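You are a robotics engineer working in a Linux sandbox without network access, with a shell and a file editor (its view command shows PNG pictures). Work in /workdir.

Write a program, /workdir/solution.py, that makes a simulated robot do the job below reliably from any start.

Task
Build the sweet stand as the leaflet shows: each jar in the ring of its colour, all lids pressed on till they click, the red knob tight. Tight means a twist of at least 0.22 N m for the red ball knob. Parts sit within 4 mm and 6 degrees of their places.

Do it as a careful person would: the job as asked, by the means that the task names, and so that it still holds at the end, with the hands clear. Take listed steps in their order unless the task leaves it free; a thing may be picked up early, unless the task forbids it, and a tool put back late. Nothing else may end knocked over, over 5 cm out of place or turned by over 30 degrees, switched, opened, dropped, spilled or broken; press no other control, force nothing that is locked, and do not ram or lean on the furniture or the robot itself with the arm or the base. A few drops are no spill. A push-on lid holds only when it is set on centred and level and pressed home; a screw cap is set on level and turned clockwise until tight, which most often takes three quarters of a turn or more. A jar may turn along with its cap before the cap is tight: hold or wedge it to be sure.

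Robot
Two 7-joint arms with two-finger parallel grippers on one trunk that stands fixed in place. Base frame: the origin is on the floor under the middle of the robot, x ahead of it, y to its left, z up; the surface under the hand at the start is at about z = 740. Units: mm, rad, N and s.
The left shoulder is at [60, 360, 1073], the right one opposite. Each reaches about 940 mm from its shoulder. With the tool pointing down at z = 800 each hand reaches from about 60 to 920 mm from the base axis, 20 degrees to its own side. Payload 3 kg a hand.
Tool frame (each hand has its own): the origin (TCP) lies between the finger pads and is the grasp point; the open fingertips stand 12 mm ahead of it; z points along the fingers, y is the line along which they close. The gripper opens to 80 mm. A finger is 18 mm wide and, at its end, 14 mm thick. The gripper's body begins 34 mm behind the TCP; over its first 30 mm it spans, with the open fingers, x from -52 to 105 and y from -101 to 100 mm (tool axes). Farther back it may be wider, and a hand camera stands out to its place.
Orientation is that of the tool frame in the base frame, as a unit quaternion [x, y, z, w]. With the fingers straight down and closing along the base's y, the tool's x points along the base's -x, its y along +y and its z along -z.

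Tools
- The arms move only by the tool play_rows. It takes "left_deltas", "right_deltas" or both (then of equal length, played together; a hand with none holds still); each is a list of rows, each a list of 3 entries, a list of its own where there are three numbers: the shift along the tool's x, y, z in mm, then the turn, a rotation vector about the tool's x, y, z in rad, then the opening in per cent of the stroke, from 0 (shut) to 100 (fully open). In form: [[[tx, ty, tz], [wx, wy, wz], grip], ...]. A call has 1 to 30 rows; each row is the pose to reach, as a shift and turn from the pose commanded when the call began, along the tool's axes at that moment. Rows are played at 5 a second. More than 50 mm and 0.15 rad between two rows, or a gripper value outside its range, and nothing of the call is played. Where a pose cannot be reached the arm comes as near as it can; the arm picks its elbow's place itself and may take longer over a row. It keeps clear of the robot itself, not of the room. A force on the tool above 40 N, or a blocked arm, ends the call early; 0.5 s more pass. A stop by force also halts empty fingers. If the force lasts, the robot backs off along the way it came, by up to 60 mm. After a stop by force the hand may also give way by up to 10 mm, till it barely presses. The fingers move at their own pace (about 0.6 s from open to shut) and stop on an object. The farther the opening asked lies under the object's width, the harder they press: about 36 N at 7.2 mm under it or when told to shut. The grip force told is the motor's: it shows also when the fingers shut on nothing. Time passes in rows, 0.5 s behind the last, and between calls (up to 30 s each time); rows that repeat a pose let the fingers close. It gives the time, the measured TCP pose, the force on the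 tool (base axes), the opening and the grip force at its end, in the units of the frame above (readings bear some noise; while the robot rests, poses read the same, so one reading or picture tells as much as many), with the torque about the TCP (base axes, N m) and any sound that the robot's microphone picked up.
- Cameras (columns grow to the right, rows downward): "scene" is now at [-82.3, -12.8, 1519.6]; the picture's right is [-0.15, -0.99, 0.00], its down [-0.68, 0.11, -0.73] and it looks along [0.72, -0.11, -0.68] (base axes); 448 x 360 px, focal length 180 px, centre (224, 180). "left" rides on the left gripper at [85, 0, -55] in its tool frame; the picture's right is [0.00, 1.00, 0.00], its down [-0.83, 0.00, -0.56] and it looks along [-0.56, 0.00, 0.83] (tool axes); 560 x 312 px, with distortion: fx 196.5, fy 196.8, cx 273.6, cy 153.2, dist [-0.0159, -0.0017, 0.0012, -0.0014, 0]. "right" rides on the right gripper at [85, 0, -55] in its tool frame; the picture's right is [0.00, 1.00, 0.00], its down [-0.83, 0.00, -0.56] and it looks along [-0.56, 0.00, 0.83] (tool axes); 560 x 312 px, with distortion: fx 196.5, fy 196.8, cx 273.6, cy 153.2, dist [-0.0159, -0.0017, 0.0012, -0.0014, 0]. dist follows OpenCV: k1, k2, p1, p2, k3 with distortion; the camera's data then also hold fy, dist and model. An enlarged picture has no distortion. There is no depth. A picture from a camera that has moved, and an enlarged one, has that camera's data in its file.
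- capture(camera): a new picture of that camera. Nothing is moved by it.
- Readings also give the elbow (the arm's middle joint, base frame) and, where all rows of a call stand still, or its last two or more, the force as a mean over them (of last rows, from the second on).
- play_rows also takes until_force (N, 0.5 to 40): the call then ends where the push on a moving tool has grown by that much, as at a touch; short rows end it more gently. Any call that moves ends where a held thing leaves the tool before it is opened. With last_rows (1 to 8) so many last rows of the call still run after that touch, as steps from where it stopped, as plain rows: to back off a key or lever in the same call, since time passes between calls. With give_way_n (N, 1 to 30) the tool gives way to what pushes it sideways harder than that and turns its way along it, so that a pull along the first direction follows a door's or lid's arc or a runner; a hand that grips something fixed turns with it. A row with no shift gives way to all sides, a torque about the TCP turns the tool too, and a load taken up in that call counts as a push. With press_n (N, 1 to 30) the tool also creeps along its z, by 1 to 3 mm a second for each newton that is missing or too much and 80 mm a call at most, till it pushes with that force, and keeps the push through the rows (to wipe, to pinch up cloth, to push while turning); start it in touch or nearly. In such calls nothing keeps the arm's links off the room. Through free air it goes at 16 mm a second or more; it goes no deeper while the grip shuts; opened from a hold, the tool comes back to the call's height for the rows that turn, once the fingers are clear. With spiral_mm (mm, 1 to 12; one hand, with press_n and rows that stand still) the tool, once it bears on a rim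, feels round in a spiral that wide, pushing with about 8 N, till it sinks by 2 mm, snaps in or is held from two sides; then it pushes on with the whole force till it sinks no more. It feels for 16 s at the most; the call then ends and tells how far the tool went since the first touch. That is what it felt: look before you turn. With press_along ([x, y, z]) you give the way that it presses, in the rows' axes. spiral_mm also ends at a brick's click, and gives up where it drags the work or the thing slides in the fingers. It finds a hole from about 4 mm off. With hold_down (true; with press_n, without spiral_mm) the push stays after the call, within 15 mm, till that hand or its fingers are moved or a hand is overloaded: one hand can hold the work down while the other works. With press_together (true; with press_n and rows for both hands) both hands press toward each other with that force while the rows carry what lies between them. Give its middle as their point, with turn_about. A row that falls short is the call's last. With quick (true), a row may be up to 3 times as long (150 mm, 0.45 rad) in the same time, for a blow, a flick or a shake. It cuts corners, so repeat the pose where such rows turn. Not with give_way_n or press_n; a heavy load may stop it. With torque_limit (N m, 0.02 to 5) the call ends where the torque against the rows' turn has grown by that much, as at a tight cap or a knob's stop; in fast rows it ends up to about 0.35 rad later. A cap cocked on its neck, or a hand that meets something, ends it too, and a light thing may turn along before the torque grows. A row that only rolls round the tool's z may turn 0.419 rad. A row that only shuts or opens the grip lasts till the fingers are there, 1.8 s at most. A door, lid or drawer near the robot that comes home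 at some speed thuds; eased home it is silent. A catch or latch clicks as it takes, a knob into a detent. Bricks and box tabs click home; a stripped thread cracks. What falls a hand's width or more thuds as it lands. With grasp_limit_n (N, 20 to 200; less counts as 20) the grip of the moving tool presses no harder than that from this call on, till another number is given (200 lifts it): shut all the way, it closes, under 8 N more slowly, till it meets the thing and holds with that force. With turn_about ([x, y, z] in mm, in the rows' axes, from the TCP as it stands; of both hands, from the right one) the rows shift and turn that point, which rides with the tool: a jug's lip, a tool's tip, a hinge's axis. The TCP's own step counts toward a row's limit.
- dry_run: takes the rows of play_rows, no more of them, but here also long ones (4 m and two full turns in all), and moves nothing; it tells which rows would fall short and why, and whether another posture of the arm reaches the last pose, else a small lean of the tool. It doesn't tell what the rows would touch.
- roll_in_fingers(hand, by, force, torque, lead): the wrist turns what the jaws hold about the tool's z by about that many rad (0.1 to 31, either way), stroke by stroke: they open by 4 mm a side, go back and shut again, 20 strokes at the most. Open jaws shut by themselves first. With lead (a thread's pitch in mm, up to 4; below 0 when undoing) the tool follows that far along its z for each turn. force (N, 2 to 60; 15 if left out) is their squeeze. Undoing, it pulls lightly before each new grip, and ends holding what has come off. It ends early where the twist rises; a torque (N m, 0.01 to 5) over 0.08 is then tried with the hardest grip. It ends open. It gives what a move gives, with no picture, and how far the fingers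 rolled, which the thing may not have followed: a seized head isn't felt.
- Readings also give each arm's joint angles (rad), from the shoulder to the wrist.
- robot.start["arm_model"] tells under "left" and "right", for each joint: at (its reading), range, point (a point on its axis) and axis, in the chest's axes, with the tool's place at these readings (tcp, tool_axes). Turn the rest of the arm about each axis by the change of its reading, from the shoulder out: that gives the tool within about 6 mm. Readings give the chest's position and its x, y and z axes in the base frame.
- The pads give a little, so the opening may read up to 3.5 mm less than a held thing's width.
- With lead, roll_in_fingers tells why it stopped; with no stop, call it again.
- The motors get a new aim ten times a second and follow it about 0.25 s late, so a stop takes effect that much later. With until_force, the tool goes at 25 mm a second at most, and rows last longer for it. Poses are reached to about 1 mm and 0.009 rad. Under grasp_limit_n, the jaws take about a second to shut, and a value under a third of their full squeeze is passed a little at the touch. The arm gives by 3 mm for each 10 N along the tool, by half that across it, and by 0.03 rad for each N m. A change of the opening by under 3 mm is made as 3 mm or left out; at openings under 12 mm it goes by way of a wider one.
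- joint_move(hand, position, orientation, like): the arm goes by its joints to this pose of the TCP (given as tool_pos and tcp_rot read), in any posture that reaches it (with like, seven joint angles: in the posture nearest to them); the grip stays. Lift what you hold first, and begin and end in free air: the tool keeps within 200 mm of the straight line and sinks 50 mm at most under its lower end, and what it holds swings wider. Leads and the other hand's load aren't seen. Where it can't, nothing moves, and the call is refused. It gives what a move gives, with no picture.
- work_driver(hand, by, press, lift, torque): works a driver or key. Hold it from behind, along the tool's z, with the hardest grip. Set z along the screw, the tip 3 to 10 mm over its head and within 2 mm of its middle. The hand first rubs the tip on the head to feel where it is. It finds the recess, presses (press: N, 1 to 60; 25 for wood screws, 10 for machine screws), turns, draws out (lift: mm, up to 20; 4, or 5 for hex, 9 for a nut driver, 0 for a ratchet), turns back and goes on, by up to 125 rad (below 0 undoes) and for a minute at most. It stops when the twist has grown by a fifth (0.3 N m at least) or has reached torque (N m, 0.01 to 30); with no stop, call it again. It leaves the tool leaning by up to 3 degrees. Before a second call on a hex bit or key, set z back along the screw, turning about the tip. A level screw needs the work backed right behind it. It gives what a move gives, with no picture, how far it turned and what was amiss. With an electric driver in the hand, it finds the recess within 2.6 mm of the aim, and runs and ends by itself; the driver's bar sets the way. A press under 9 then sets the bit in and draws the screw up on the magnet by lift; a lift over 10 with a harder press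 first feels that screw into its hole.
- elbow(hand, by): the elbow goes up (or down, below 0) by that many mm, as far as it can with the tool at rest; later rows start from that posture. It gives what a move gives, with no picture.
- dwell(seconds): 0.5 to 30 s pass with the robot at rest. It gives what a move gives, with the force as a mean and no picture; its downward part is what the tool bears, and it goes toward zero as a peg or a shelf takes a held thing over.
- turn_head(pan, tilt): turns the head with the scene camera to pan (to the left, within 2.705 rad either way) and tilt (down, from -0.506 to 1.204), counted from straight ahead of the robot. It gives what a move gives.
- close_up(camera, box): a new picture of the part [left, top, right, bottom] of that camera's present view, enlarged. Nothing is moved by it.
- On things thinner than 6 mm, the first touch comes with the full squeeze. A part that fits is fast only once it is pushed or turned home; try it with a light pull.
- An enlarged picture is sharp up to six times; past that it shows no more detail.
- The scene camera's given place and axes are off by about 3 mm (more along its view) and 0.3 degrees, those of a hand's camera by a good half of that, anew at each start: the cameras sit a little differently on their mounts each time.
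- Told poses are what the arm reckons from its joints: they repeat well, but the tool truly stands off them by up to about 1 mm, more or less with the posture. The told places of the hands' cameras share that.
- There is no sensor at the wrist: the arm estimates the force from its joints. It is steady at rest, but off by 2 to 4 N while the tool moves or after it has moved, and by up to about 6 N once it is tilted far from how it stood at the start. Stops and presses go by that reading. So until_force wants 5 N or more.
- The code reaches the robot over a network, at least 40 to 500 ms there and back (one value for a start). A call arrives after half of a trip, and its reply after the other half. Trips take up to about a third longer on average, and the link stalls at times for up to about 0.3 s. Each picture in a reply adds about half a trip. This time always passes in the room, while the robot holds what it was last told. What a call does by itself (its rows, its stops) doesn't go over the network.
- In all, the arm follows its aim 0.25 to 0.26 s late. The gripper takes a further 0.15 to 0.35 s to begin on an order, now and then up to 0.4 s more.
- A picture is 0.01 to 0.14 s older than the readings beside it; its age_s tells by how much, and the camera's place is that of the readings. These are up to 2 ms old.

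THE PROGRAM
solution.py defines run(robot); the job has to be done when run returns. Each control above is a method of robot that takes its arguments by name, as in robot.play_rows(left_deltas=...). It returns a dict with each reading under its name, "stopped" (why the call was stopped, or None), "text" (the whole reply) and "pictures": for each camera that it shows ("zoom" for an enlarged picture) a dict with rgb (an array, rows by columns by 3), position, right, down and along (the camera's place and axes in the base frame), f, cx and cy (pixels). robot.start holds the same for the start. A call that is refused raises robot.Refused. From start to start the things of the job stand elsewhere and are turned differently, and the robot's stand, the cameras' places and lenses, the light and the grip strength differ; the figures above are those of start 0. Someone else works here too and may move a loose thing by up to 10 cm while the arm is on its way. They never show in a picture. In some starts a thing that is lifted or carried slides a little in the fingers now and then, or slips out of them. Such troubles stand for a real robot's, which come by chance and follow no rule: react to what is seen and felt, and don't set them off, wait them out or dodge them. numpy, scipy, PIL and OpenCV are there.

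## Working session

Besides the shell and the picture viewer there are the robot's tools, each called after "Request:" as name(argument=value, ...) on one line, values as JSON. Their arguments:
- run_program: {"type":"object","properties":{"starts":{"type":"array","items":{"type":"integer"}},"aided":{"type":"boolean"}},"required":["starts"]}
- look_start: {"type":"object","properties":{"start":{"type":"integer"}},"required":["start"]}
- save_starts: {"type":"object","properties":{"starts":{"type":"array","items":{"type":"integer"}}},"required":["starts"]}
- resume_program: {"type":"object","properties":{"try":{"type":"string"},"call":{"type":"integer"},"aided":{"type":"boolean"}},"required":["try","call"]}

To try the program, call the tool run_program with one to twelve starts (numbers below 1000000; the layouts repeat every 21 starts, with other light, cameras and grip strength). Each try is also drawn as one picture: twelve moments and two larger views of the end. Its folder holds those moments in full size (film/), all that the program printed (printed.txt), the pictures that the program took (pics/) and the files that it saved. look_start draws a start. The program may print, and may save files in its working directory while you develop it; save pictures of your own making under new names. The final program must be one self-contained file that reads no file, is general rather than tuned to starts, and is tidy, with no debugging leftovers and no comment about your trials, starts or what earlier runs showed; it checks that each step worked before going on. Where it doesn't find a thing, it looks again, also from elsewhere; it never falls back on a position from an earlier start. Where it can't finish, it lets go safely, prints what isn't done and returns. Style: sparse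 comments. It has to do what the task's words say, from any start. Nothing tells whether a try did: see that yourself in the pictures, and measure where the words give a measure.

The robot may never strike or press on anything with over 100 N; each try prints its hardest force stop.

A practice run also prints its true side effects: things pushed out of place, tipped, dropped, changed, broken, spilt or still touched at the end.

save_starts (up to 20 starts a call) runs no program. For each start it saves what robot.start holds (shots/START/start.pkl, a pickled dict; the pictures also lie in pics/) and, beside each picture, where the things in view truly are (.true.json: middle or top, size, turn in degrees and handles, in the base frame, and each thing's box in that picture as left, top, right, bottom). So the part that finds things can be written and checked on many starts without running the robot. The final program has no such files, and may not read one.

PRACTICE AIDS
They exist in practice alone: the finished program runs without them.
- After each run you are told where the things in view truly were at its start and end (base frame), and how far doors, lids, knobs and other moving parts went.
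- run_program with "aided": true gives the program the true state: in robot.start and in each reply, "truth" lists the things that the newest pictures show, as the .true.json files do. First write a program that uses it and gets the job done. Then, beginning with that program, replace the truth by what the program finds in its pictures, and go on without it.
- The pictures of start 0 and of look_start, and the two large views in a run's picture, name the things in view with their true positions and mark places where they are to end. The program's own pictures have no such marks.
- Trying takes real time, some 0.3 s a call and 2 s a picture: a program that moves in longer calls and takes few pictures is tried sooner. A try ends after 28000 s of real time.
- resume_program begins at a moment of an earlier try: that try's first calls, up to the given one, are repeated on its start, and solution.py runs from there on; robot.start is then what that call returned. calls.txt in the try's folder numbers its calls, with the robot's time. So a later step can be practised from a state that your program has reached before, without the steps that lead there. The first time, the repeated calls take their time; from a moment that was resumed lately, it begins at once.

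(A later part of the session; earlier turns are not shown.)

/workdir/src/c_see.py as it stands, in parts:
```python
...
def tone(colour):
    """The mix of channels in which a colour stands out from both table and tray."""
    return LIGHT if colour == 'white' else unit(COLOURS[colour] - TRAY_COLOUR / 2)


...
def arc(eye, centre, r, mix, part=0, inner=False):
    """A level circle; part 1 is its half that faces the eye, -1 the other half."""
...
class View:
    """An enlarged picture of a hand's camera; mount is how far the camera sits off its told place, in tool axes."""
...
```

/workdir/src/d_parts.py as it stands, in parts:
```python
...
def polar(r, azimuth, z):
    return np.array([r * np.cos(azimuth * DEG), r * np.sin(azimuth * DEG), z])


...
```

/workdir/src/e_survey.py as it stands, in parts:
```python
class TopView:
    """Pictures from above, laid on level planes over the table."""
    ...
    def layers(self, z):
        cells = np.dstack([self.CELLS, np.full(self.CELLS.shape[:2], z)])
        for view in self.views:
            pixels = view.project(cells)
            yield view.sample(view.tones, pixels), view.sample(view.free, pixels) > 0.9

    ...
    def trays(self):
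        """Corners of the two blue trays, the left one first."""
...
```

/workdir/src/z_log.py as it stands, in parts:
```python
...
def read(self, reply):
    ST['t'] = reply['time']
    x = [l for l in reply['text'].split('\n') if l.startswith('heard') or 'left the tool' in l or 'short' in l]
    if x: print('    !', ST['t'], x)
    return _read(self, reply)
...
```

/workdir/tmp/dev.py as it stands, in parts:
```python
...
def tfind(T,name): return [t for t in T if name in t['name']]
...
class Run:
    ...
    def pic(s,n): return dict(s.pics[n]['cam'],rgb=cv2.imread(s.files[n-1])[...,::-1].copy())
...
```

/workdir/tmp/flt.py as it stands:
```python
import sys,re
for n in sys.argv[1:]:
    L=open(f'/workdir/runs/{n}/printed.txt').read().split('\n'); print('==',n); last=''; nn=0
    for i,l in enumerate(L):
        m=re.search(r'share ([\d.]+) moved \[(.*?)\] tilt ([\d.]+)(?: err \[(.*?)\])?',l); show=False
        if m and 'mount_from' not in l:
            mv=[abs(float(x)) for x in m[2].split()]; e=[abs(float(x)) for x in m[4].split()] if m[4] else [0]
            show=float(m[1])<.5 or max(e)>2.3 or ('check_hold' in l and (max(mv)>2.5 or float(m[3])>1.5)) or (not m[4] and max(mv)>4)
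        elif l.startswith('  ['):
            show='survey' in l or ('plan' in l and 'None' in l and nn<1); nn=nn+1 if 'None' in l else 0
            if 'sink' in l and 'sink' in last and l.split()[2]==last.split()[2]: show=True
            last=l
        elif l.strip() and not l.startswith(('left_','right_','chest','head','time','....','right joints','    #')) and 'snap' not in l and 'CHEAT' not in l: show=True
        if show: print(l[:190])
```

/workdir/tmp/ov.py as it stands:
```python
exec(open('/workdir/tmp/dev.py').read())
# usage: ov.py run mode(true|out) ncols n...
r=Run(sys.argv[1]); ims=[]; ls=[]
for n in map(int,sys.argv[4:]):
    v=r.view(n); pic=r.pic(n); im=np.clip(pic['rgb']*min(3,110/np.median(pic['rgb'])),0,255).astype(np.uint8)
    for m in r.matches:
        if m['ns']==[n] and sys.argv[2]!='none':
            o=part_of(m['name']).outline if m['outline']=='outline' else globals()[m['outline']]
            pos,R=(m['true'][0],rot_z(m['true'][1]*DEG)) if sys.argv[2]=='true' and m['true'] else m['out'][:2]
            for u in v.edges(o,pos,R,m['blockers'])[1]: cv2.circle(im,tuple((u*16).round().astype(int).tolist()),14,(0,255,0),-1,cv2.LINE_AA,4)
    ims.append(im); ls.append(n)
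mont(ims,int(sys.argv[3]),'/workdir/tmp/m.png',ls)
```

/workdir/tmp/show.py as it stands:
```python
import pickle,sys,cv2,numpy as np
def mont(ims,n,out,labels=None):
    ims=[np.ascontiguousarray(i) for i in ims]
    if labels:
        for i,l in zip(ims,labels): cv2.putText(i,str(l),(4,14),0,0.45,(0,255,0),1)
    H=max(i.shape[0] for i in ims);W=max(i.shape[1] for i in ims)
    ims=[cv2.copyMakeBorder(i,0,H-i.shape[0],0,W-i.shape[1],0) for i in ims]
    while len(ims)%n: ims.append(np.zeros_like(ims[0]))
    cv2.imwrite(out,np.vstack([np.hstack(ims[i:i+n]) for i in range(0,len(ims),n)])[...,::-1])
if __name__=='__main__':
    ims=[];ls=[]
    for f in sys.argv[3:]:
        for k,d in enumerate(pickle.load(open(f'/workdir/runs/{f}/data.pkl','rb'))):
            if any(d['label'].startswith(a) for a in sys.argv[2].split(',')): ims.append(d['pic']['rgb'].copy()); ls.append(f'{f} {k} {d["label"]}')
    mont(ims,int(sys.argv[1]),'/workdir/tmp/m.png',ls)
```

```bash
cd /workdir && python3 tmp/flt.py 012_start{4,7,9} | grep -v check_hold | grep -v "no way to fetch" | grep -v "plan.*None" | uniq | cut -c1-150 | grep -v -e survey -e strokes -e "jar share.*moved \[ *-[3-9]" | head -70; grep -B12 -A3 "found no way" runs/012_start2/printed.txt | grep -v check_hold| cut -c1-150; grep -B14 "left the tool" runs/012_start0/printed.txt | head -16| cut -c1-150; grep -n -i "force" runs/012_start4/calls.txt | head
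```

```text
== 012_start4
    #12 locate blue jar share 0.41 moved [1.7 4.5 0. ] tilt 0.0 err [ 0.5  5.1 -4. ] prior [-1.2  0.7 -4. ]
    #13 locate blue jar share 0.52 moved [0.6 3.  0. ] tilt 0.0 err [ 0.6  3.  -4. ] prior [ 0.  0. -4.]
    ! 67.2 ['stopped in row 6 (right hand): the held thing left the tool; the commanded pose is now the measured one']
the blue jar slipped out
    #23 locate blue jar share 0.51 moved [2.3 4.3 0. ] tilt 0.0 err [ 0.4  5.1 -4. ] prior [-1.9  0.9 -4. ]
    #24 locate blue jar share 0.49 moved [0.2 3.3 0. ] tilt 0.0 err [ 0.2  3.3 -4. ] prior [ 0.  0. -4.]
    #36 locate orange jar share 0.76 moved [2.5 0.7 0. ] tilt 0.0 err [ 0.7  0.4 -4. ] prior [-1.7 -0.3 -4. ]
    #37 locate orange jar share 0.61 moved [0.2 0.3 0. ] tilt 0.0 err [ 1.   0.7 -4. ] prior [ 0.7  0.4 -4. ]
    #41 locate yellow jar share 0.74 moved [3.  0.2 0. ] tilt 0.0 err [ 0.7  0.4 -4. ] prior [-2.3  0.2 -4. ]
    #42 locate yellow jar share 0.61 moved [-0.2  0.4  0. ] tilt 0.0 err [ 0.4  0.8 -4. ] prior [ 0.7  0.4 -4. ]
    ! 630.3 ['stopped in row 9 (right hand): the held thing left the tool; the commanded pose is now the measured one']
the long sleeve slipped out
  [910] sink 987 20.9 force [-1.4  1.2  0. ] cpu 0.0
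  [915] sink 987 20.7 force [ 0.7 -0.8 -1.3] cpu 0.0
  [923] sink 987 0.3 force [ 0.4 -0.8 -0.4] cpu 0.0
    #121 find_rod base share 0.56 moved [-7.6 -4.2  0. ] tilt 0.0 err [-5.4 -3.6  0. ] prior [2.3 0.6 0. ] yaw 0.0
    #122 find_rod base share 0.00 moved [0. 0. 0.] tilt 0.0 err [0. 0. 0.] prior [0. 0. 0.] yaw 0.0
knob touch -0.3832936672700953 [-0.2  0.5 -0.5]
stops so far: 1, the hardest at 40 N
fingers rolled: 12.008
stops so far: 1, the hardest at 40 N
fingers rolled: 12.008
stops so far: 1, the hardest at 40 N
fingers rolled: 11.257
stopped: the twist at the wrist rose to the torque asked for
    #128 locate purple jar share 0.71 moved [1.6 0.9 0. ] tilt 0.0 err [ 0.9  1.  -4. ] prior [-0.7  0.2 -4. ]
    #129 locate purple jar share 0.53 moved [-0.6  0.4  0. ] tilt 0.0 err [ 0.3  1.4 -4. ] prior [ 0.9  1.  -4. ]
    #132 locate purple jar share 0.00 moved [0. 0. 0.] tilt 0.0 err [ 1.4 -0.5  0. ] prior [ 1.4 -0.5  0. ]
    #148 locate purple jar share 0.00 moved [0. 0. 0.] tilt 0.0 err [0. 0. 0.] prior [0. 0. 0.]
    #149 locate purple jar share 0.00 moved [0. 0. 0.] tilt 0.0 err [0. 0. 0.] prior [0. 0. 0.]
    #150 locate lid share 0.00 moved [0. 0. 0.] tilt 0.0 
the lid is not where it was
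cpu 496.422492229 
== 012_start7
    #83 locate knob share 0.41 moved [-1.1  1.8  0. ] tilt 0.0 
    #86 locate knob share 0.41 moved [-2.1 -1.4  0. ] tilt 0.0 
    #88 find_rod base share 0.70 moved [-5.5 -3.7  0. ] tilt 0.0 err [-6.2 -3.3  0. ] prior [-0.7  0.4  0. ] yaw -4.0
    #89 find_rod base share 0.00 moved [0. 0. 0.] tilt 0.0 err [0. 0. 0.] prior [0. 0. 0.] yaw -4.0
knob touch -2.3647350832879965 [ 0.6 -1.1  1.2]
fingers rolled: 12.008
fingers rolled: 12.008
fingers rolled: 9.687
stopped: the twist at the wrist rose to the torque asked for
    #112 locate purple jar share 0.00 moved [0. 0. 0.] tilt 0.0 err [-1.5 -0.3  0. ] prior [-1.5 -0.3  0. ]
    #113 locate purple jar share 0.00 moved [0. 0. 0.] tilt 0.0 err [0. 0. 0.] prior [0. 0. 0.]
cpu 128.495237297 
== 012_start9
    #13 locate blue jar share 0.18 moved [1.2 2.9 0. ] tilt 0.0 err [-34.8  16.1   0. ] prior [-36.   13.2   0. ]
the blue jar is not where it was
    #50 locate blue jar share 0.52 moved [-10.8  -3.1   0. ] tilt 0.0 err [-10.9  -2.1   0. ] prior [-0.1  1.1  0. ]
    #55 locate green jar share 0.63 moved [-10.   -2.2   0. ] tilt 0.0 err [-9.3 -3.3  0. ] prior [ 0.7 -1.1  0. ]
  [690] sink 987 20.6 force [-0.4  1.9 -1. ] cpu 0.0
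  [695] sink 987 20.7 force [-2.8  1.6 -0.5] cpu 0.0
  [701] sink 987 12.5 force [-2.6  0.5 -1.7] cpu 0.0
  [709] sink 987 0.3 force [-0.8  2.1 -1. ] cpu 0.0
  [806] sink 987 21.9 force [ 0.3  0.9 -1.6] cpu 0.0
  [812] sink 987 13.8 force [0.2 0.6 1.2] cpu 0.0
  [820] sink 987 -0.2 force [ 0.   0.2 -0.6] cpu 0.0
    #109 find_rod base share 0.49 moved [-6.5 -4.2  0. ] tilt 0.0 err [-5.2 -4.1  0. ] prior [1.3 0.1 0. ] yaw -3.0
    #110 find_rod base share 0.00 moved [0. 0. 0.] tilt 0.0 err [0. 0. 0.] prior [0. 0. 0.] yaw -3.0
knob touch -0.5583836087932923 [-1.3  1.   0.7]
fingers rolled: 12.008
fingers rolled: 12.008
fingers rolled: 9.966
stopped: the twist at the wrist rose to the torque asked for
    #123 locate purple jar share 0.00 moved [0. 0. 0.] tilt 0.0 err [ 0.2 -0.7  0. ] prior [ 0.2 -0.7  0. ]
    #139 locate purple jar share 0.00 moved [0. 0. 0.] tilt 0.0 err [0. 0. 0.] prior [0. 0. 0.]
    #140 locate purple jar share 0.00 moved [0. 0. 0.] tilt 0.0 err [0. 0. 0.] prior [0. 0. 0.]
    #141 locate lid share 0.00 moved [0. 0. 0.] tilt 0.0 
    #76 find_rod base share 0.67 moved [-0.1  0.6  0. ] tilt 0.0 err [-0.   0.7  0. ] prior [0.1 0.1 0. ] yaw 1.0
  [486] plan ('right', 'long sleeve', [835.0, 216.0, 744.0], None) cpu 1.0
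  [486] plan ('right', 'long sleeve', [620.0, 20.0, 744.0], [55, 0, 115]) cpu 3.2
  [495] plan ('left', 'long sleeve', [835.0, 216.0, 744.0], [0, -5, -30]) cpu 1.8
    #77 locate long sleeve share 0.87 moved [ 0.5 -0.8  0. ] tilt 0.0 err [-0.7 -0.4  0. ] prior [-1.2  0.4  0. ]
    #78 locate long sleeve share 0.82 moved [-1.5 -0.   0. ] tilt 0.0 err [-2.2 -0.4  0. ] prior [-0.7 -0.4  0. ]
  [510] take ('left', 'long sleeve', 19.6) cpu 0.2
  [517] sink 732 12.2 force [ 0.7 -0.5  0. ] cpu 0.0
  [524] plan ('right', 'long sleeve', [620.0, 20.0, 744.0], [55, 0, 115]) cpu 2.8
    #80 locate long sleeve share 0.98 moved [ 1.6 -1.   0. ] tilt 0.0 err [ 0.  -0.5  0. ] prior [-1.6  0.5  0. ]
  [546] take ('right', 'long sleeve', 19.3) cpu 0.7
right arm: it found no way there; nothing moved
  [557] sink 732 11.8 force [-2.6 -1.2  4.8] cpu 0.0
  [597] survey  cpu 4.5
    #17 locate green jar share 0.91 moved [-0.   1.2  0. ] tilt 0.0 err [ 0.8 -0.5  0. ] prior [ 0.8 -1.7  0. ]
    #18 locate green jar share 0.94 moved [ 0. -0.  0.] tilt 0.0 err [ 0.9 -0.5  0. ] prior [ 0.8 -0.5  0. ]
  [97] take ('right', 'green jar', 41.0) cpu 0.5
    #19 check_hold green jar share 0.78 moved [ 0.1 -0.2 -0.3] tilt 0.5 err [ 0.6 -0.6  0.3] prior [ 0.6 -0.4  0.5]
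    #19 locate base share 0.84 moved [-1.   1.8  0. ] tilt 0.0 err [-0.2  0.9  0. ] prior [ 0.8 -0.9  0. ] yaw -0.4
    #20 check_hold green jar share 0.79 moved [ 0.   0.2 -0.2] tilt 0.5 err [ 1.1 -0.7  0.9] prior [ 1.1 -0.8  1.1]
    #20 locate base share 0.84 moved [ 0.4 -0.1  0. ] tilt 0.0 err [0.2 0.8 0. ] prior [-0.2  0.9  0. ] yaw -0.4
  [117] sink 772 4.1 force [0.2 1.3 0.7] cpu 0.0
    #21 locate green jar share 0.86 moved [1.2 0.3 0. ] tilt 0.0 err [0.5 0.  0. ] prior [-0.6 -0.3  0. ]
  [120] seat_jar green jar DONE cpu 9.9
  [120] plan ('right', 'orange jar', [604.0, 28.0, 744.0], [0, 55, -30]) cpu 1.3
    #22 locate orange jar share 0.85 moved [-0.1 -0.   0. ] tilt 0.0 err [ 1.1 -0.4  0. ] prior [ 1.2 -0.4  0. ]
    #23 locate orange jar share 0.86 moved [-0.4 -0.1  0. ] tilt 0.0 err [ 0.8 -0.6  0. ] prior [ 1.1 -0.4  0. ]
  [141] take ('right', 'orange jar', 41.0) cpu 5.6
    ! 143.7 ['stopped (right hand): the held thing left the tool; the commanded pose is now the measured one']
right arm stopped: stopped (right hand): the held thing left the tool; the commanded pose is now the measured one
```

```bash
cd /workdir && export OPENBLAS_NUM_THREADS=1; python3 tmp/ov.py 012_start1 true 3 44 45 49 100 101 104 105 106 113 115 128 130
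```

```text
(no output)
```

View /workdir/tmp/m.png

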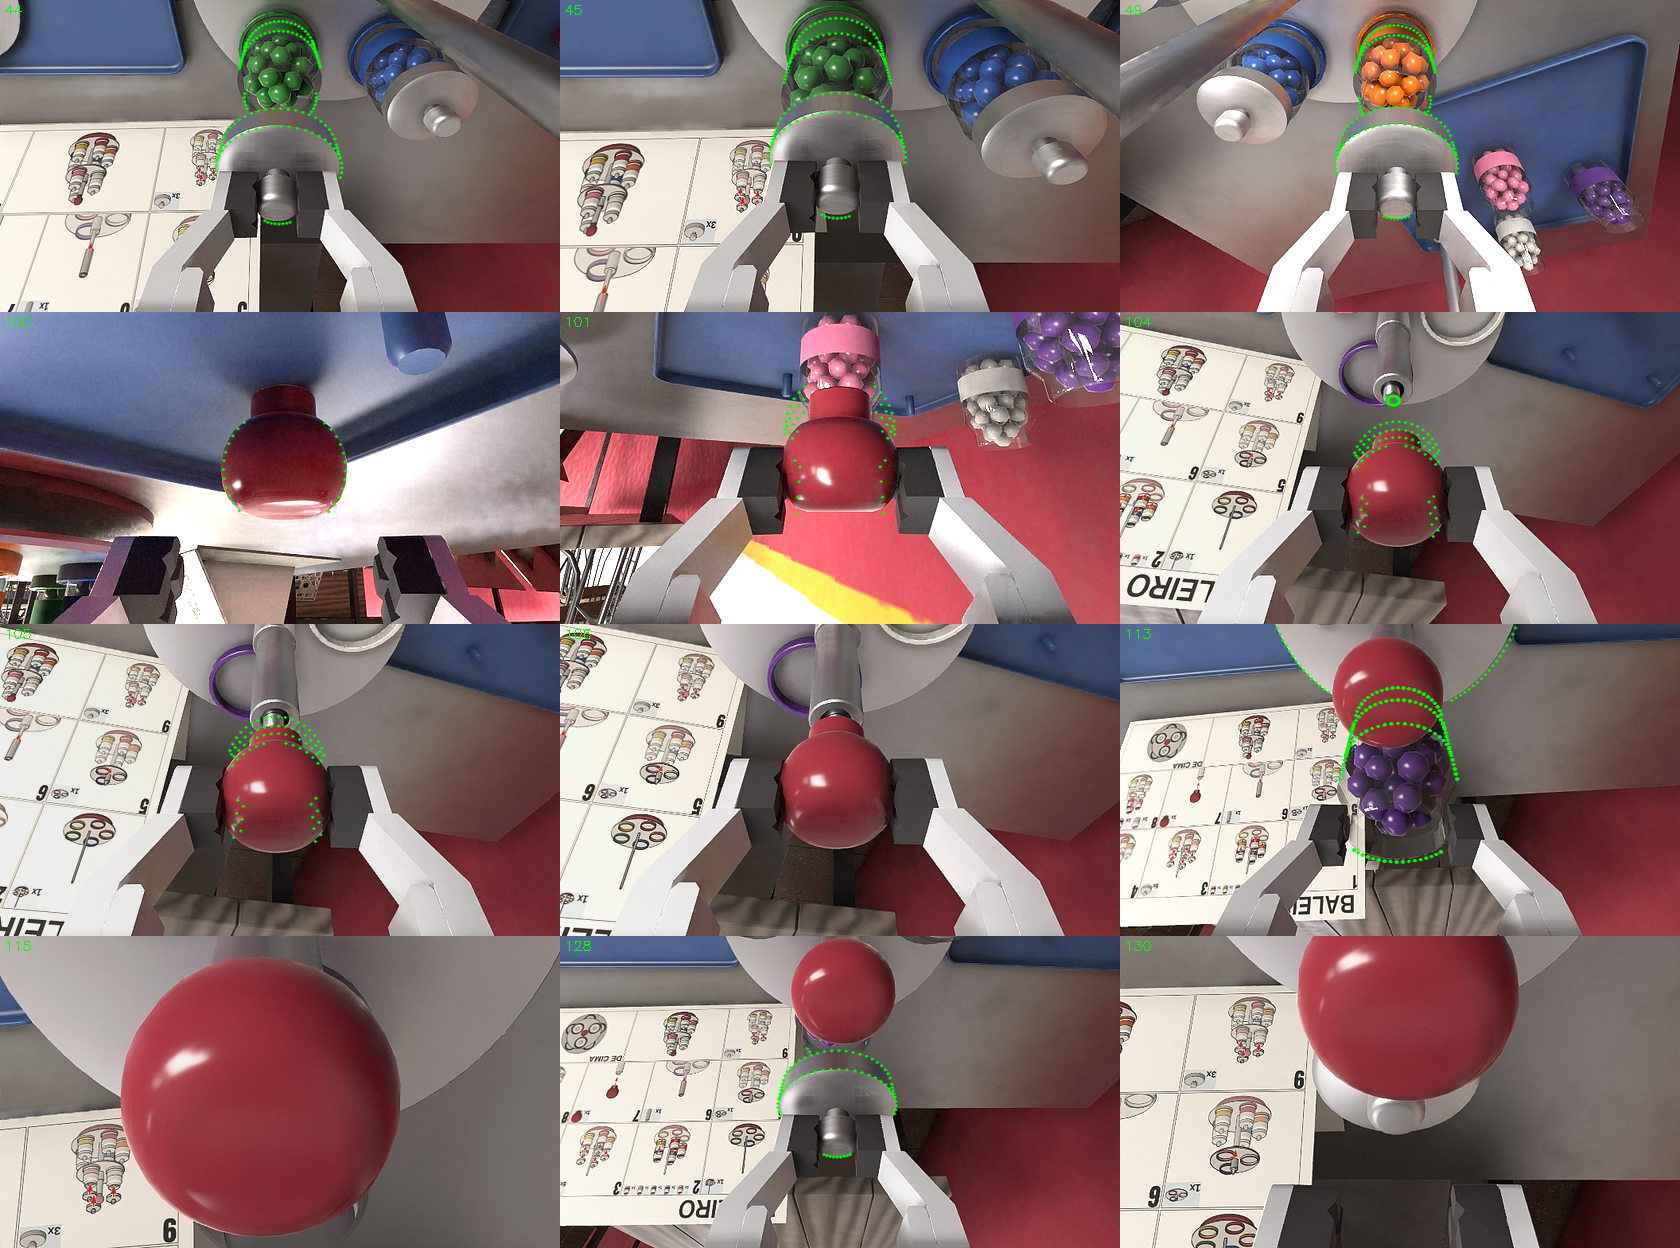

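```bash
cd /workdir && export OPENBLAS_NUM_THREADS=1; cat > tmp/thr.py <<'E'
exec(open('/workdir/tmp/dev.py').read())
for n in sys.argv[1:]:
    r=Run(n); est=None; out={}
    for m in r.matches:
        d=r.pics[m['ns'][0]]
        if m['by']=='find_rod' and m['true']: est=(m['out'][0]-m['true'][0])[:2]; rod=m['true'][0]
        if m['by']=='check_hold' and m['name'] in('long sleeve','upper tier','short sleeve') and m['true'] and ('enter' in d['by'] or 'line_up' in d['by']):
            if m['ns'][0] in out: continue
            out[m['ns'][0]]=f"  #{m['ns'][0]} {m['name'][:5]} {[b for b in d['by'] if b in ('enter','line_up')][0]} rod err {est} hold err {(m['out'][0]-m['true'][0])[:2]} sh {m['out'][2]:.2f} true off {(m['true'][0]-rod)[:2]} z {m['true'][0][2]} tilt {m['true'][2]}"
    print(n); print('\n'.join(out.values()))
E
python3 tmp/thr.py 012_start{1,2,4,9}
cat > tmp/cal2.py <<'E'
exec(open('/workdir/tmp/cal.py').read().split("if __name__")[0])
runs=sys.argv[1:]
def rings(table,rad,part,inner,skip=()):
    return lambda eye,r,z,c:np.vstack([arc(eye,polar(rad,a,z),r,tone(col),part,inner) for col,a in table.items() if col not in skip])
E
python3 tmp/ov.py 012_start1 true 3 70 71 78 83 85 91 92 93 95 98 117 119
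```

```text
012_start1
  #69 long  line_up rod err [ 0.39 -0.42] hold err [-0.11 -1.04] sh 0.81 true off [0. 0.] z 1032.0 tilt 0
  #70 long  line_up rod err [ 0.39 -0.42] hold err [ 0.16 -1.23] sh 0.82 true off [0. 1.] z 1015.0 tilt 0
  #71 long  enter rod err [ 0.39 -0.42] hold err [ 0.01 -1.46] sh 0.81 true off [0. 2.] z 1000.0 tilt 0
  #72 long  enter rod err [ 0.39 -0.42] hold err [ 0.54 -1.3 ] sh 0.78 true off [1. 3.] z 1009.0 tilt 0
  #73 long  enter rod err [ 0.39 -0.42] hold err [-0.04 -0.89] sh 0.78 true off [0. 3.] z 1009.0 tilt 0
  #74 long  enter rod err [ 0.39 -0.42] hold err [-0.07 -1.27] sh 0.81 true off [-1.  2.] z 1001.0 tilt 0
  #79 upper line_up rod err [-0.03 -0.38] hold err [ 0.1 -1.3] sh 0.82 true off [0. 1.] z 1033.0 tilt 0
  #80 upper line_up rod err [-0.03 -0.38] hold err [-0.02 -1.69] sh 0.84 true off [0. 1.] z 1016.0 tilt 0
  #81 upper enter rod err [-0.03 -0.38] hold err [-0.23 -1.35] sh 0.85 true off [0. 2.] z 1001.0 tilt 0
  #82 upper enter rod err [-0.03 -0.38] hold err [-0.12 -1.5 ] sh 0.74 true off [1. 2.] z 999.0 tilt 1
  #83 upper enter rod err [-0.03 -0.38] hold err [-0.03 -2.07] sh 0.78 true off [0. 4.] z 1007.0 tilt 1
  #84 upper enter rod err [-0.03 -0.38] hold err [-0.27 -2.04] sh 0.76 true off [-1.  3.] z 1007.0 tilt 1
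  #91 short line_up rod err [-0.03 -0.38] hold err [-0.31 -1.43] sh 1.00 true off [-1.  0.] z 1032.0 tilt 0
  #92 short line_up rod err [-0.01 -0.84] hold err [-0.63 -1.6 ] sh 1.00 true off [1. 1.] z 1016.0 tilt 0
  #93 short enter rod err [-0.69  1.53] hold err [-0.83 -0.95] sh 1.00 true off [0. 2.] z 1001.0 tilt 0
  #94 short enter rod err [-0.69  1.53] hold err [-0.3  -1.16] sh 1.00 true off [1. 4.] z 1009.0 tilt 0
  #95 short enter rod err [-0.69  1.53] hold err [ 0.02 -1.12] sh 1.00 true off [-1.  4.] z 1009.0 tilt 0
  #96 short enter rod err [-0.69  1.53] hold err [-0.08 -1.27] sh 1.00 true off [-2.  3.] z 1009.0 tilt 0
  #97 short enter rod err [-0.69  1.53] hold err [-0.27 -0.97] sh 1.00 true off [-1.  1.] z 1001.0 tilt 0
012_start2
  #97 long  line_up rod err [-0.89  0.6 ] hold err [-0.84 -0.54] sh 0.89 true off [0. 1.] z 1031.0 tilt 0
  #98 long  line_up rod err [-0.89  0.6 ] hold err [-0.69 -0.09] sh 0.91 true off [0. 1.] z 1016.0 tilt 0
  #103 upper line_up rod err [-0.47  0.84] hold err [-0.26 -0.03] sh 0.76 true off [0. 0.] z 1032.0 tilt 0
  #104 upper line_up rod err [-0.47  0.84] hold err [-0.52 -0.54] sh 0.80 true off [0. 1.] z 1014.0 tilt 0
  #108 short line_up rod err [-0.47  0.84] hold err [-1.03 -0.71] sh 0.60 true off [0. 2.] z 1031.0 tilt 0
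  #109 short line_up rod err [0.13 0.21] hold err [-1.03 -0.52] sh 0.61 true off [0. 1.] z 1015.0 tilt 0
  #110 short enter rod err [0.11 0.15] hold err [-1.42 -0.2 ] sh 0.60 true off [2. 1.] z 1000.0 tilt 1
  #111 short enter rod err [0.11 0.15] hold err [-1.46 -0.67] sh 0.52 true off [2. 2.] z 1008.0 tilt 1
  #112 short enter rod err [0.11 0.15] hold err [-1.11 -0.21] sh 0.62 true off [1. 2.] z 1001.0 tilt 1
012_start4
  #96 long  line_up rod err [-0.23 -0.12] hold err [-0.25 -0.06] sh 0.86 true off [0. 0.] z 1033.0 tilt 0
  #97 long  line_up rod err [-0.23 -0.12] hold err [ 0.6  -0.76] sh 0.92 true off [-1.  1.] z 1017.0 tilt 0
  #102 upper line_up rod err [0.03 0.25] hold err [ 0.27 -1.86] sh 0.69 true off [0. 1.] z 1032.0 tilt 0
  #103 upper line_up rod err [0.03 0.25] hold err [ 0.33 -1.24] sh 0.64 true off [0. 1.] z 1015.0 tilt 0
  #110 short line_up rod err [0.03 0.25] hold err [-0.22 -0.98] sh 0.77 true off [0. 2.] z 1031.0 tilt 0
  #111 short line_up rod err [0.95 0.24] hold err [ 0.24 -0.82] sh 0.86 true off [1. 2.] z 1016.0 tilt 0
  #112 short enter rod err [2.29 0.65] hold err [ 0.22 -0.21] sh 0.82 true off [2. 1.] z 1001.0 tilt 0
  #113 short enter rod err [2.29 0.65] hold err [0.68 0.09] sh 0.82 true off [3. 2.] z 1009.0 tilt 0
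  #114 short enter rod err [2.29 0.65] hold err [ 0.13 -0.14] sh 0.79 true off [2. 2.] z 1009.0 tilt 0
012_start9
  #80 long  line_up rod err [-0.68  0.75] hold err [-0.42  0.05] sh 0.91 true off [0. 0.] z 1031.0 tilt 0
  #81 long  line_up rod err [-0.68  0.75] hold err [ 0.53 -0.48] sh 0.93 true off [-1.  2.] z 1016.0 tilt 0
  #86 upper line_up rod err [-0.6   0.77] hold err [-0.01 -1.1 ] sh 0.73 true off [-1.  1.] z 1032.0 tilt 0
  #87 upper line_up rod err [-0.6   0.77] hold err [-0.73 -0.44] sh 0.73 true off [1. 1.] z 1014.0 tilt 0
  #88 upper enter rod err [-0.6   0.77] hold err [-0.09 -0.73] sh 0.70 true off [0. 2.] z 1000.0 tilt 0
  #89 upper enter rod err [-0.6   0.77] hold err [ 0.02 -0.83] sh 0.71 true off [1. 3.] z 1009.0 tilt 0
  #90 upper enter rod err [-0.6   0.77] hold err [-0.27 -0.54] sh 0.72 true off [0. 3.] z 1008.0 tilt 0
  #91 upper enter rod err [-0.6   0.77] hold err [-0.47 -1.16] sh 0.71 true off [-1.  2.] z 1001.0 tilt 0
  #98 short line_up rod err [-0.6   0.77] hold err [-1.71 -0.55] sh 0.79 true off [2. 1.] z 1030.0 tilt 0
  #99 short line_up rod err [ 0.09 -0.06] hold err [-1.16 -0.26] sh 0.66 true off [1. 1.] z 1014.0 tilt 0
  #100 short enter rod err [1.27 0.13] hold err [-0.79 -1.07] sh 0.75 true off [2. 1.] z 1009.0 tilt 0
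  #101 short enter rod err [1.27 0.13] hold err [-0.38 -0.35] sh 0.77 true off [3. 1.] z 1009.0 tilt 0
  #102 short enter rod err [1.27 0.13] hold err [-0.5  -0.21] sh 0.77 true off [1. 1.] z 1001.0 tilt 0
```

View /workdir/tmp/m.png

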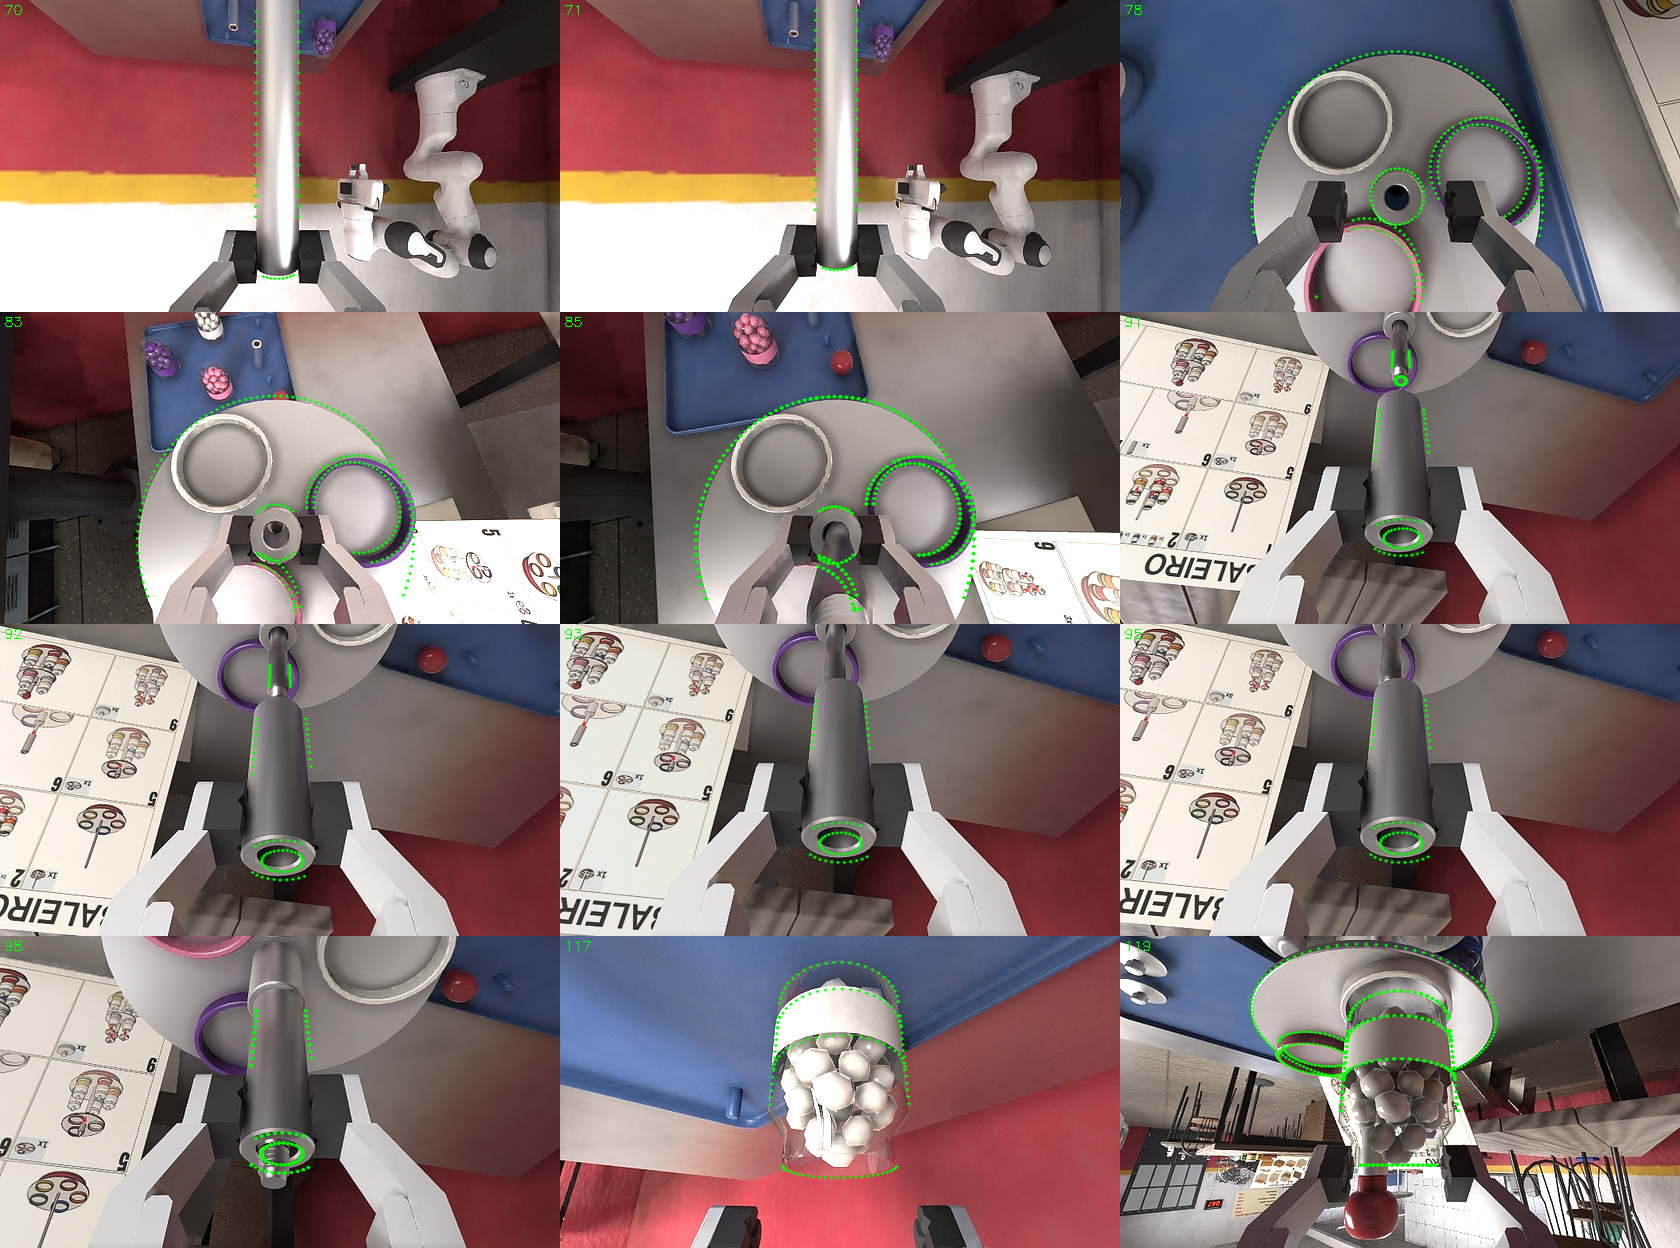

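```bash
cd /workdir && export OPENBLAS_NUM_THREADS=1; grep -n -B8 -A2 "left the tool" runs/012_start4/printed.txt | grep -v check_hold | cut -c1-140; grep "snap" -B1 runs/012_start4/printed.txt | grep -v -e '--' | cut -c1-60 | paste - - ; grep -n "13[5-9]\.\|14[0-9]\." runs/012_start0/calls.txt | head -12; python3 - <<'E'
exec(open('/workdir/tmp/dev.py').read())
for n,name,ns in (('012_start4','blue',(13,14)),('012_start4','long',range(80,92)),('012_start0','orange',(23,24))):
    r=Run(n)
    for k in ns:
        t=tfind(r.pics[k]['truth'],name); print(n,k,r.pics[k]['by'][-2],[(x['centre'],x['yaw'],x['tilt']) for x in t])
ims=[]
for n in ('012_start4','012_start1'):
    r=Run(n); V=[View(r.pic(k),r.pics[k]['mount']) for k in range(3,12)]; top=TopView(V); blue=0;count=0;col=0
    for tones,seen in top.layers(750): blue=blue+seen*(tones[...,2]-tones[...,0]>.25); count=count+seen; col=col+seen[...,None]*np.exp(tones)
    im=np.clip(col/(count[...,None]+1e-6)*1.5,0,255).astype(np.uint8); m=np.dstack([(255*blue/(count+1e-6)).astype(np.uint8)]*3)
    for t in top.trays(): cv2.polylines(m,[((t-[480,-760])/2)[:,::-1].astype(np.int32)],True,(255,0,0)); print(cv2.minAreaRect(t))
    ims+=[im,m]
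mont(ims,2,'/workdir/tmp/m.png')
E
```

```text
1-    #1 mount_from pad_outline share 0.93 moved [-0.5 -0.3 -0.5] tilt 179.6 
2-    #2 mount_from pad_outline share 0.91 moved [-2.2  1.   3.4] tilt 180.0 
3-  [40] survey  cpu 8.5
4-  [40] plan ('right', 'blue jar', [617.0, 271.0, 740.0], [35, 70, -60]) cpu 2.6
5-    #12 locate blue jar share 0.41 moved [1.7 4.5 0. ] tilt 0.0 err [ 0.5  5.1 -4. ] prior [-1.2  0.7 -4. ]
6-      CHEAT
7-    #13 locate blue jar share 0.52 moved [0.6 3.  0. ] tilt 0.0 err [ 0.6  3.  -4. ] prior [ 0.  0. -4.]
8-      CHEAT
9:    ! 67.2 ['stopped in row 6 (right hand): the held thing left the tool; the commanded pose is now the measured one']
10-the blue jar slipped out
11-  [113] survey  cpu 4.6
--
165-  [569] plan ('left', 'long sleeve', [837.0, 276.0, 744.0], [0, -5, -40]) cpu 1.4
166-    #77 locate long sleeve share 0.88 moved [0.7 1.1 0. ] tilt 0.0 err [-0.4 -0.2  0. ] prior [-1.1 -1.3  0. ]
167-    #78 locate long sleeve share 0.82 moved [-0.9 -0.   0. ] tilt 0.0 err [-1.3 -0.3  0. ] prior [-0.4 -0.2  0. ]
168-  [586] take ('left', 'long sleeve', 19.8) cpu 0.2
170-  [596] sink 728 11.8 force [-1.2 -1.   1. ] cpu 0.0
171-  [604] plan ('right', 'long sleeve', [620.0, -60.0, 740.0], [55, -10, 105]) cpu 3.0
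172-    #80 locate long sleeve share 0.95 moved [ 1.5 -0.8  0. ] tilt 0.0 err [ 0.9 -0.3  0. ] prior [-0.6  0.5  0. ]
173:    ! 630.3 ['stopped in row 9 (right hand): the held thing left the tool; the commanded pose is now the measured one']
174-the long sleeve slipped out
175-  [673] survey  cpu 4.5
  [394] sink 838 5.5 force [0.3 0.2 0.2] cpu 0.0	    ! 396.4 ['heard: snap']
  [435] sink 838 5.1 force [-0.8  0.4  0.1] cpu 0.0	    ! 437.7 ['heard: snap']
  [478] sink 838 4.9 force [-0.7  0.2  0.6] cpu 0.0	    ! 480.6 ['heard: snap']
  [516] sink 838 5.2 force [0.3 0.2 0. ] cpu 0.0	    ! 518.9 ['heard: snap']
  [549] sink 838 5.0 force [ 1.3 -0.3  0.9] cpu 0.0	    ! 551.3 ['heard: snap']
  [1367] sink 968 4.9 force [-0.2 -0.3  1.2] cpu 0.0	    ! 1371.3 ['heard: snap']
75:75 135.0 s joint_move
76:76 135.0 s close_up
77:77 135.8 s joint_move
78:78 137.6 s play_rows
79:79 139.0 s play_rows
80:80 141.4 s play_rows
81:81 143.7 s joint_move
82:82 145.3 s play_rows
83:83 146.5 s joint_move
84:84 148.9 s joint_move
012_start4 13 take [([618.0, 270.0, 781.0], 14.0, 0)]
012_start4 14 g [([617.0, 269.0, 781.0], 13.0, 0)]
012_start4 80 inspect [([621.0, -61.0, 802.0], -33.0, 0)]
012_start4 81 take [([621.0, -61.0, 802.0], -33.0, 0)]
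012_start4 82 take [([621.0, -61.0, 802.0], -33.0, 0)]
012_start4 83 g [([623.0, -60.0, 802.0], -10.0, 0)]
012_start4 84 g [([623.0, -60.0, 802.0], -10.0, 0)]
012_start4 85 g [([623.0, -60.0, 802.0], -10.0, 0)]
012_start4 86 g [([623.0, -60.0, 802.0], -10.0, 0)]
012_start4 87 g [([623.0, -60.0, 802.0], -10.0, 0)]
012_start4 88 g [([623.0, -60.0, 802.0], -10.0, 0)]
012_start4 89 g [([623.0, -60.0, 802.0], -10.0, 0)]
012_start4 90 g [([623.0, -60.0, 802.0], -10.0, 0)]
012_start4 91 g [([623.0, -60.0, 802.0], -10.0, 0)]
012_start0 23 take [([603.0, 28.0, 781.0], 89.0, 0)]
012_start0 24 g [([728.0, -71.0, 814.0], 13.0, 0)]
((761.3853149414062, 160.2843780517578), (254.91343688964844, 305.6778259277344), 1.7357107400894165)
((707.1813354492188, -451.1690673828125), (317.7342529296875, 308.266357421875), 2.0095555782318115)
((715.0716552734375, 103.10789489746094), (310.448974609375, 318.3524475097656), 87.45519256591797)
((714.9998779296875, -500.9999694824219), (317.99993896484375, 309.99993896484375), -0.0)
```

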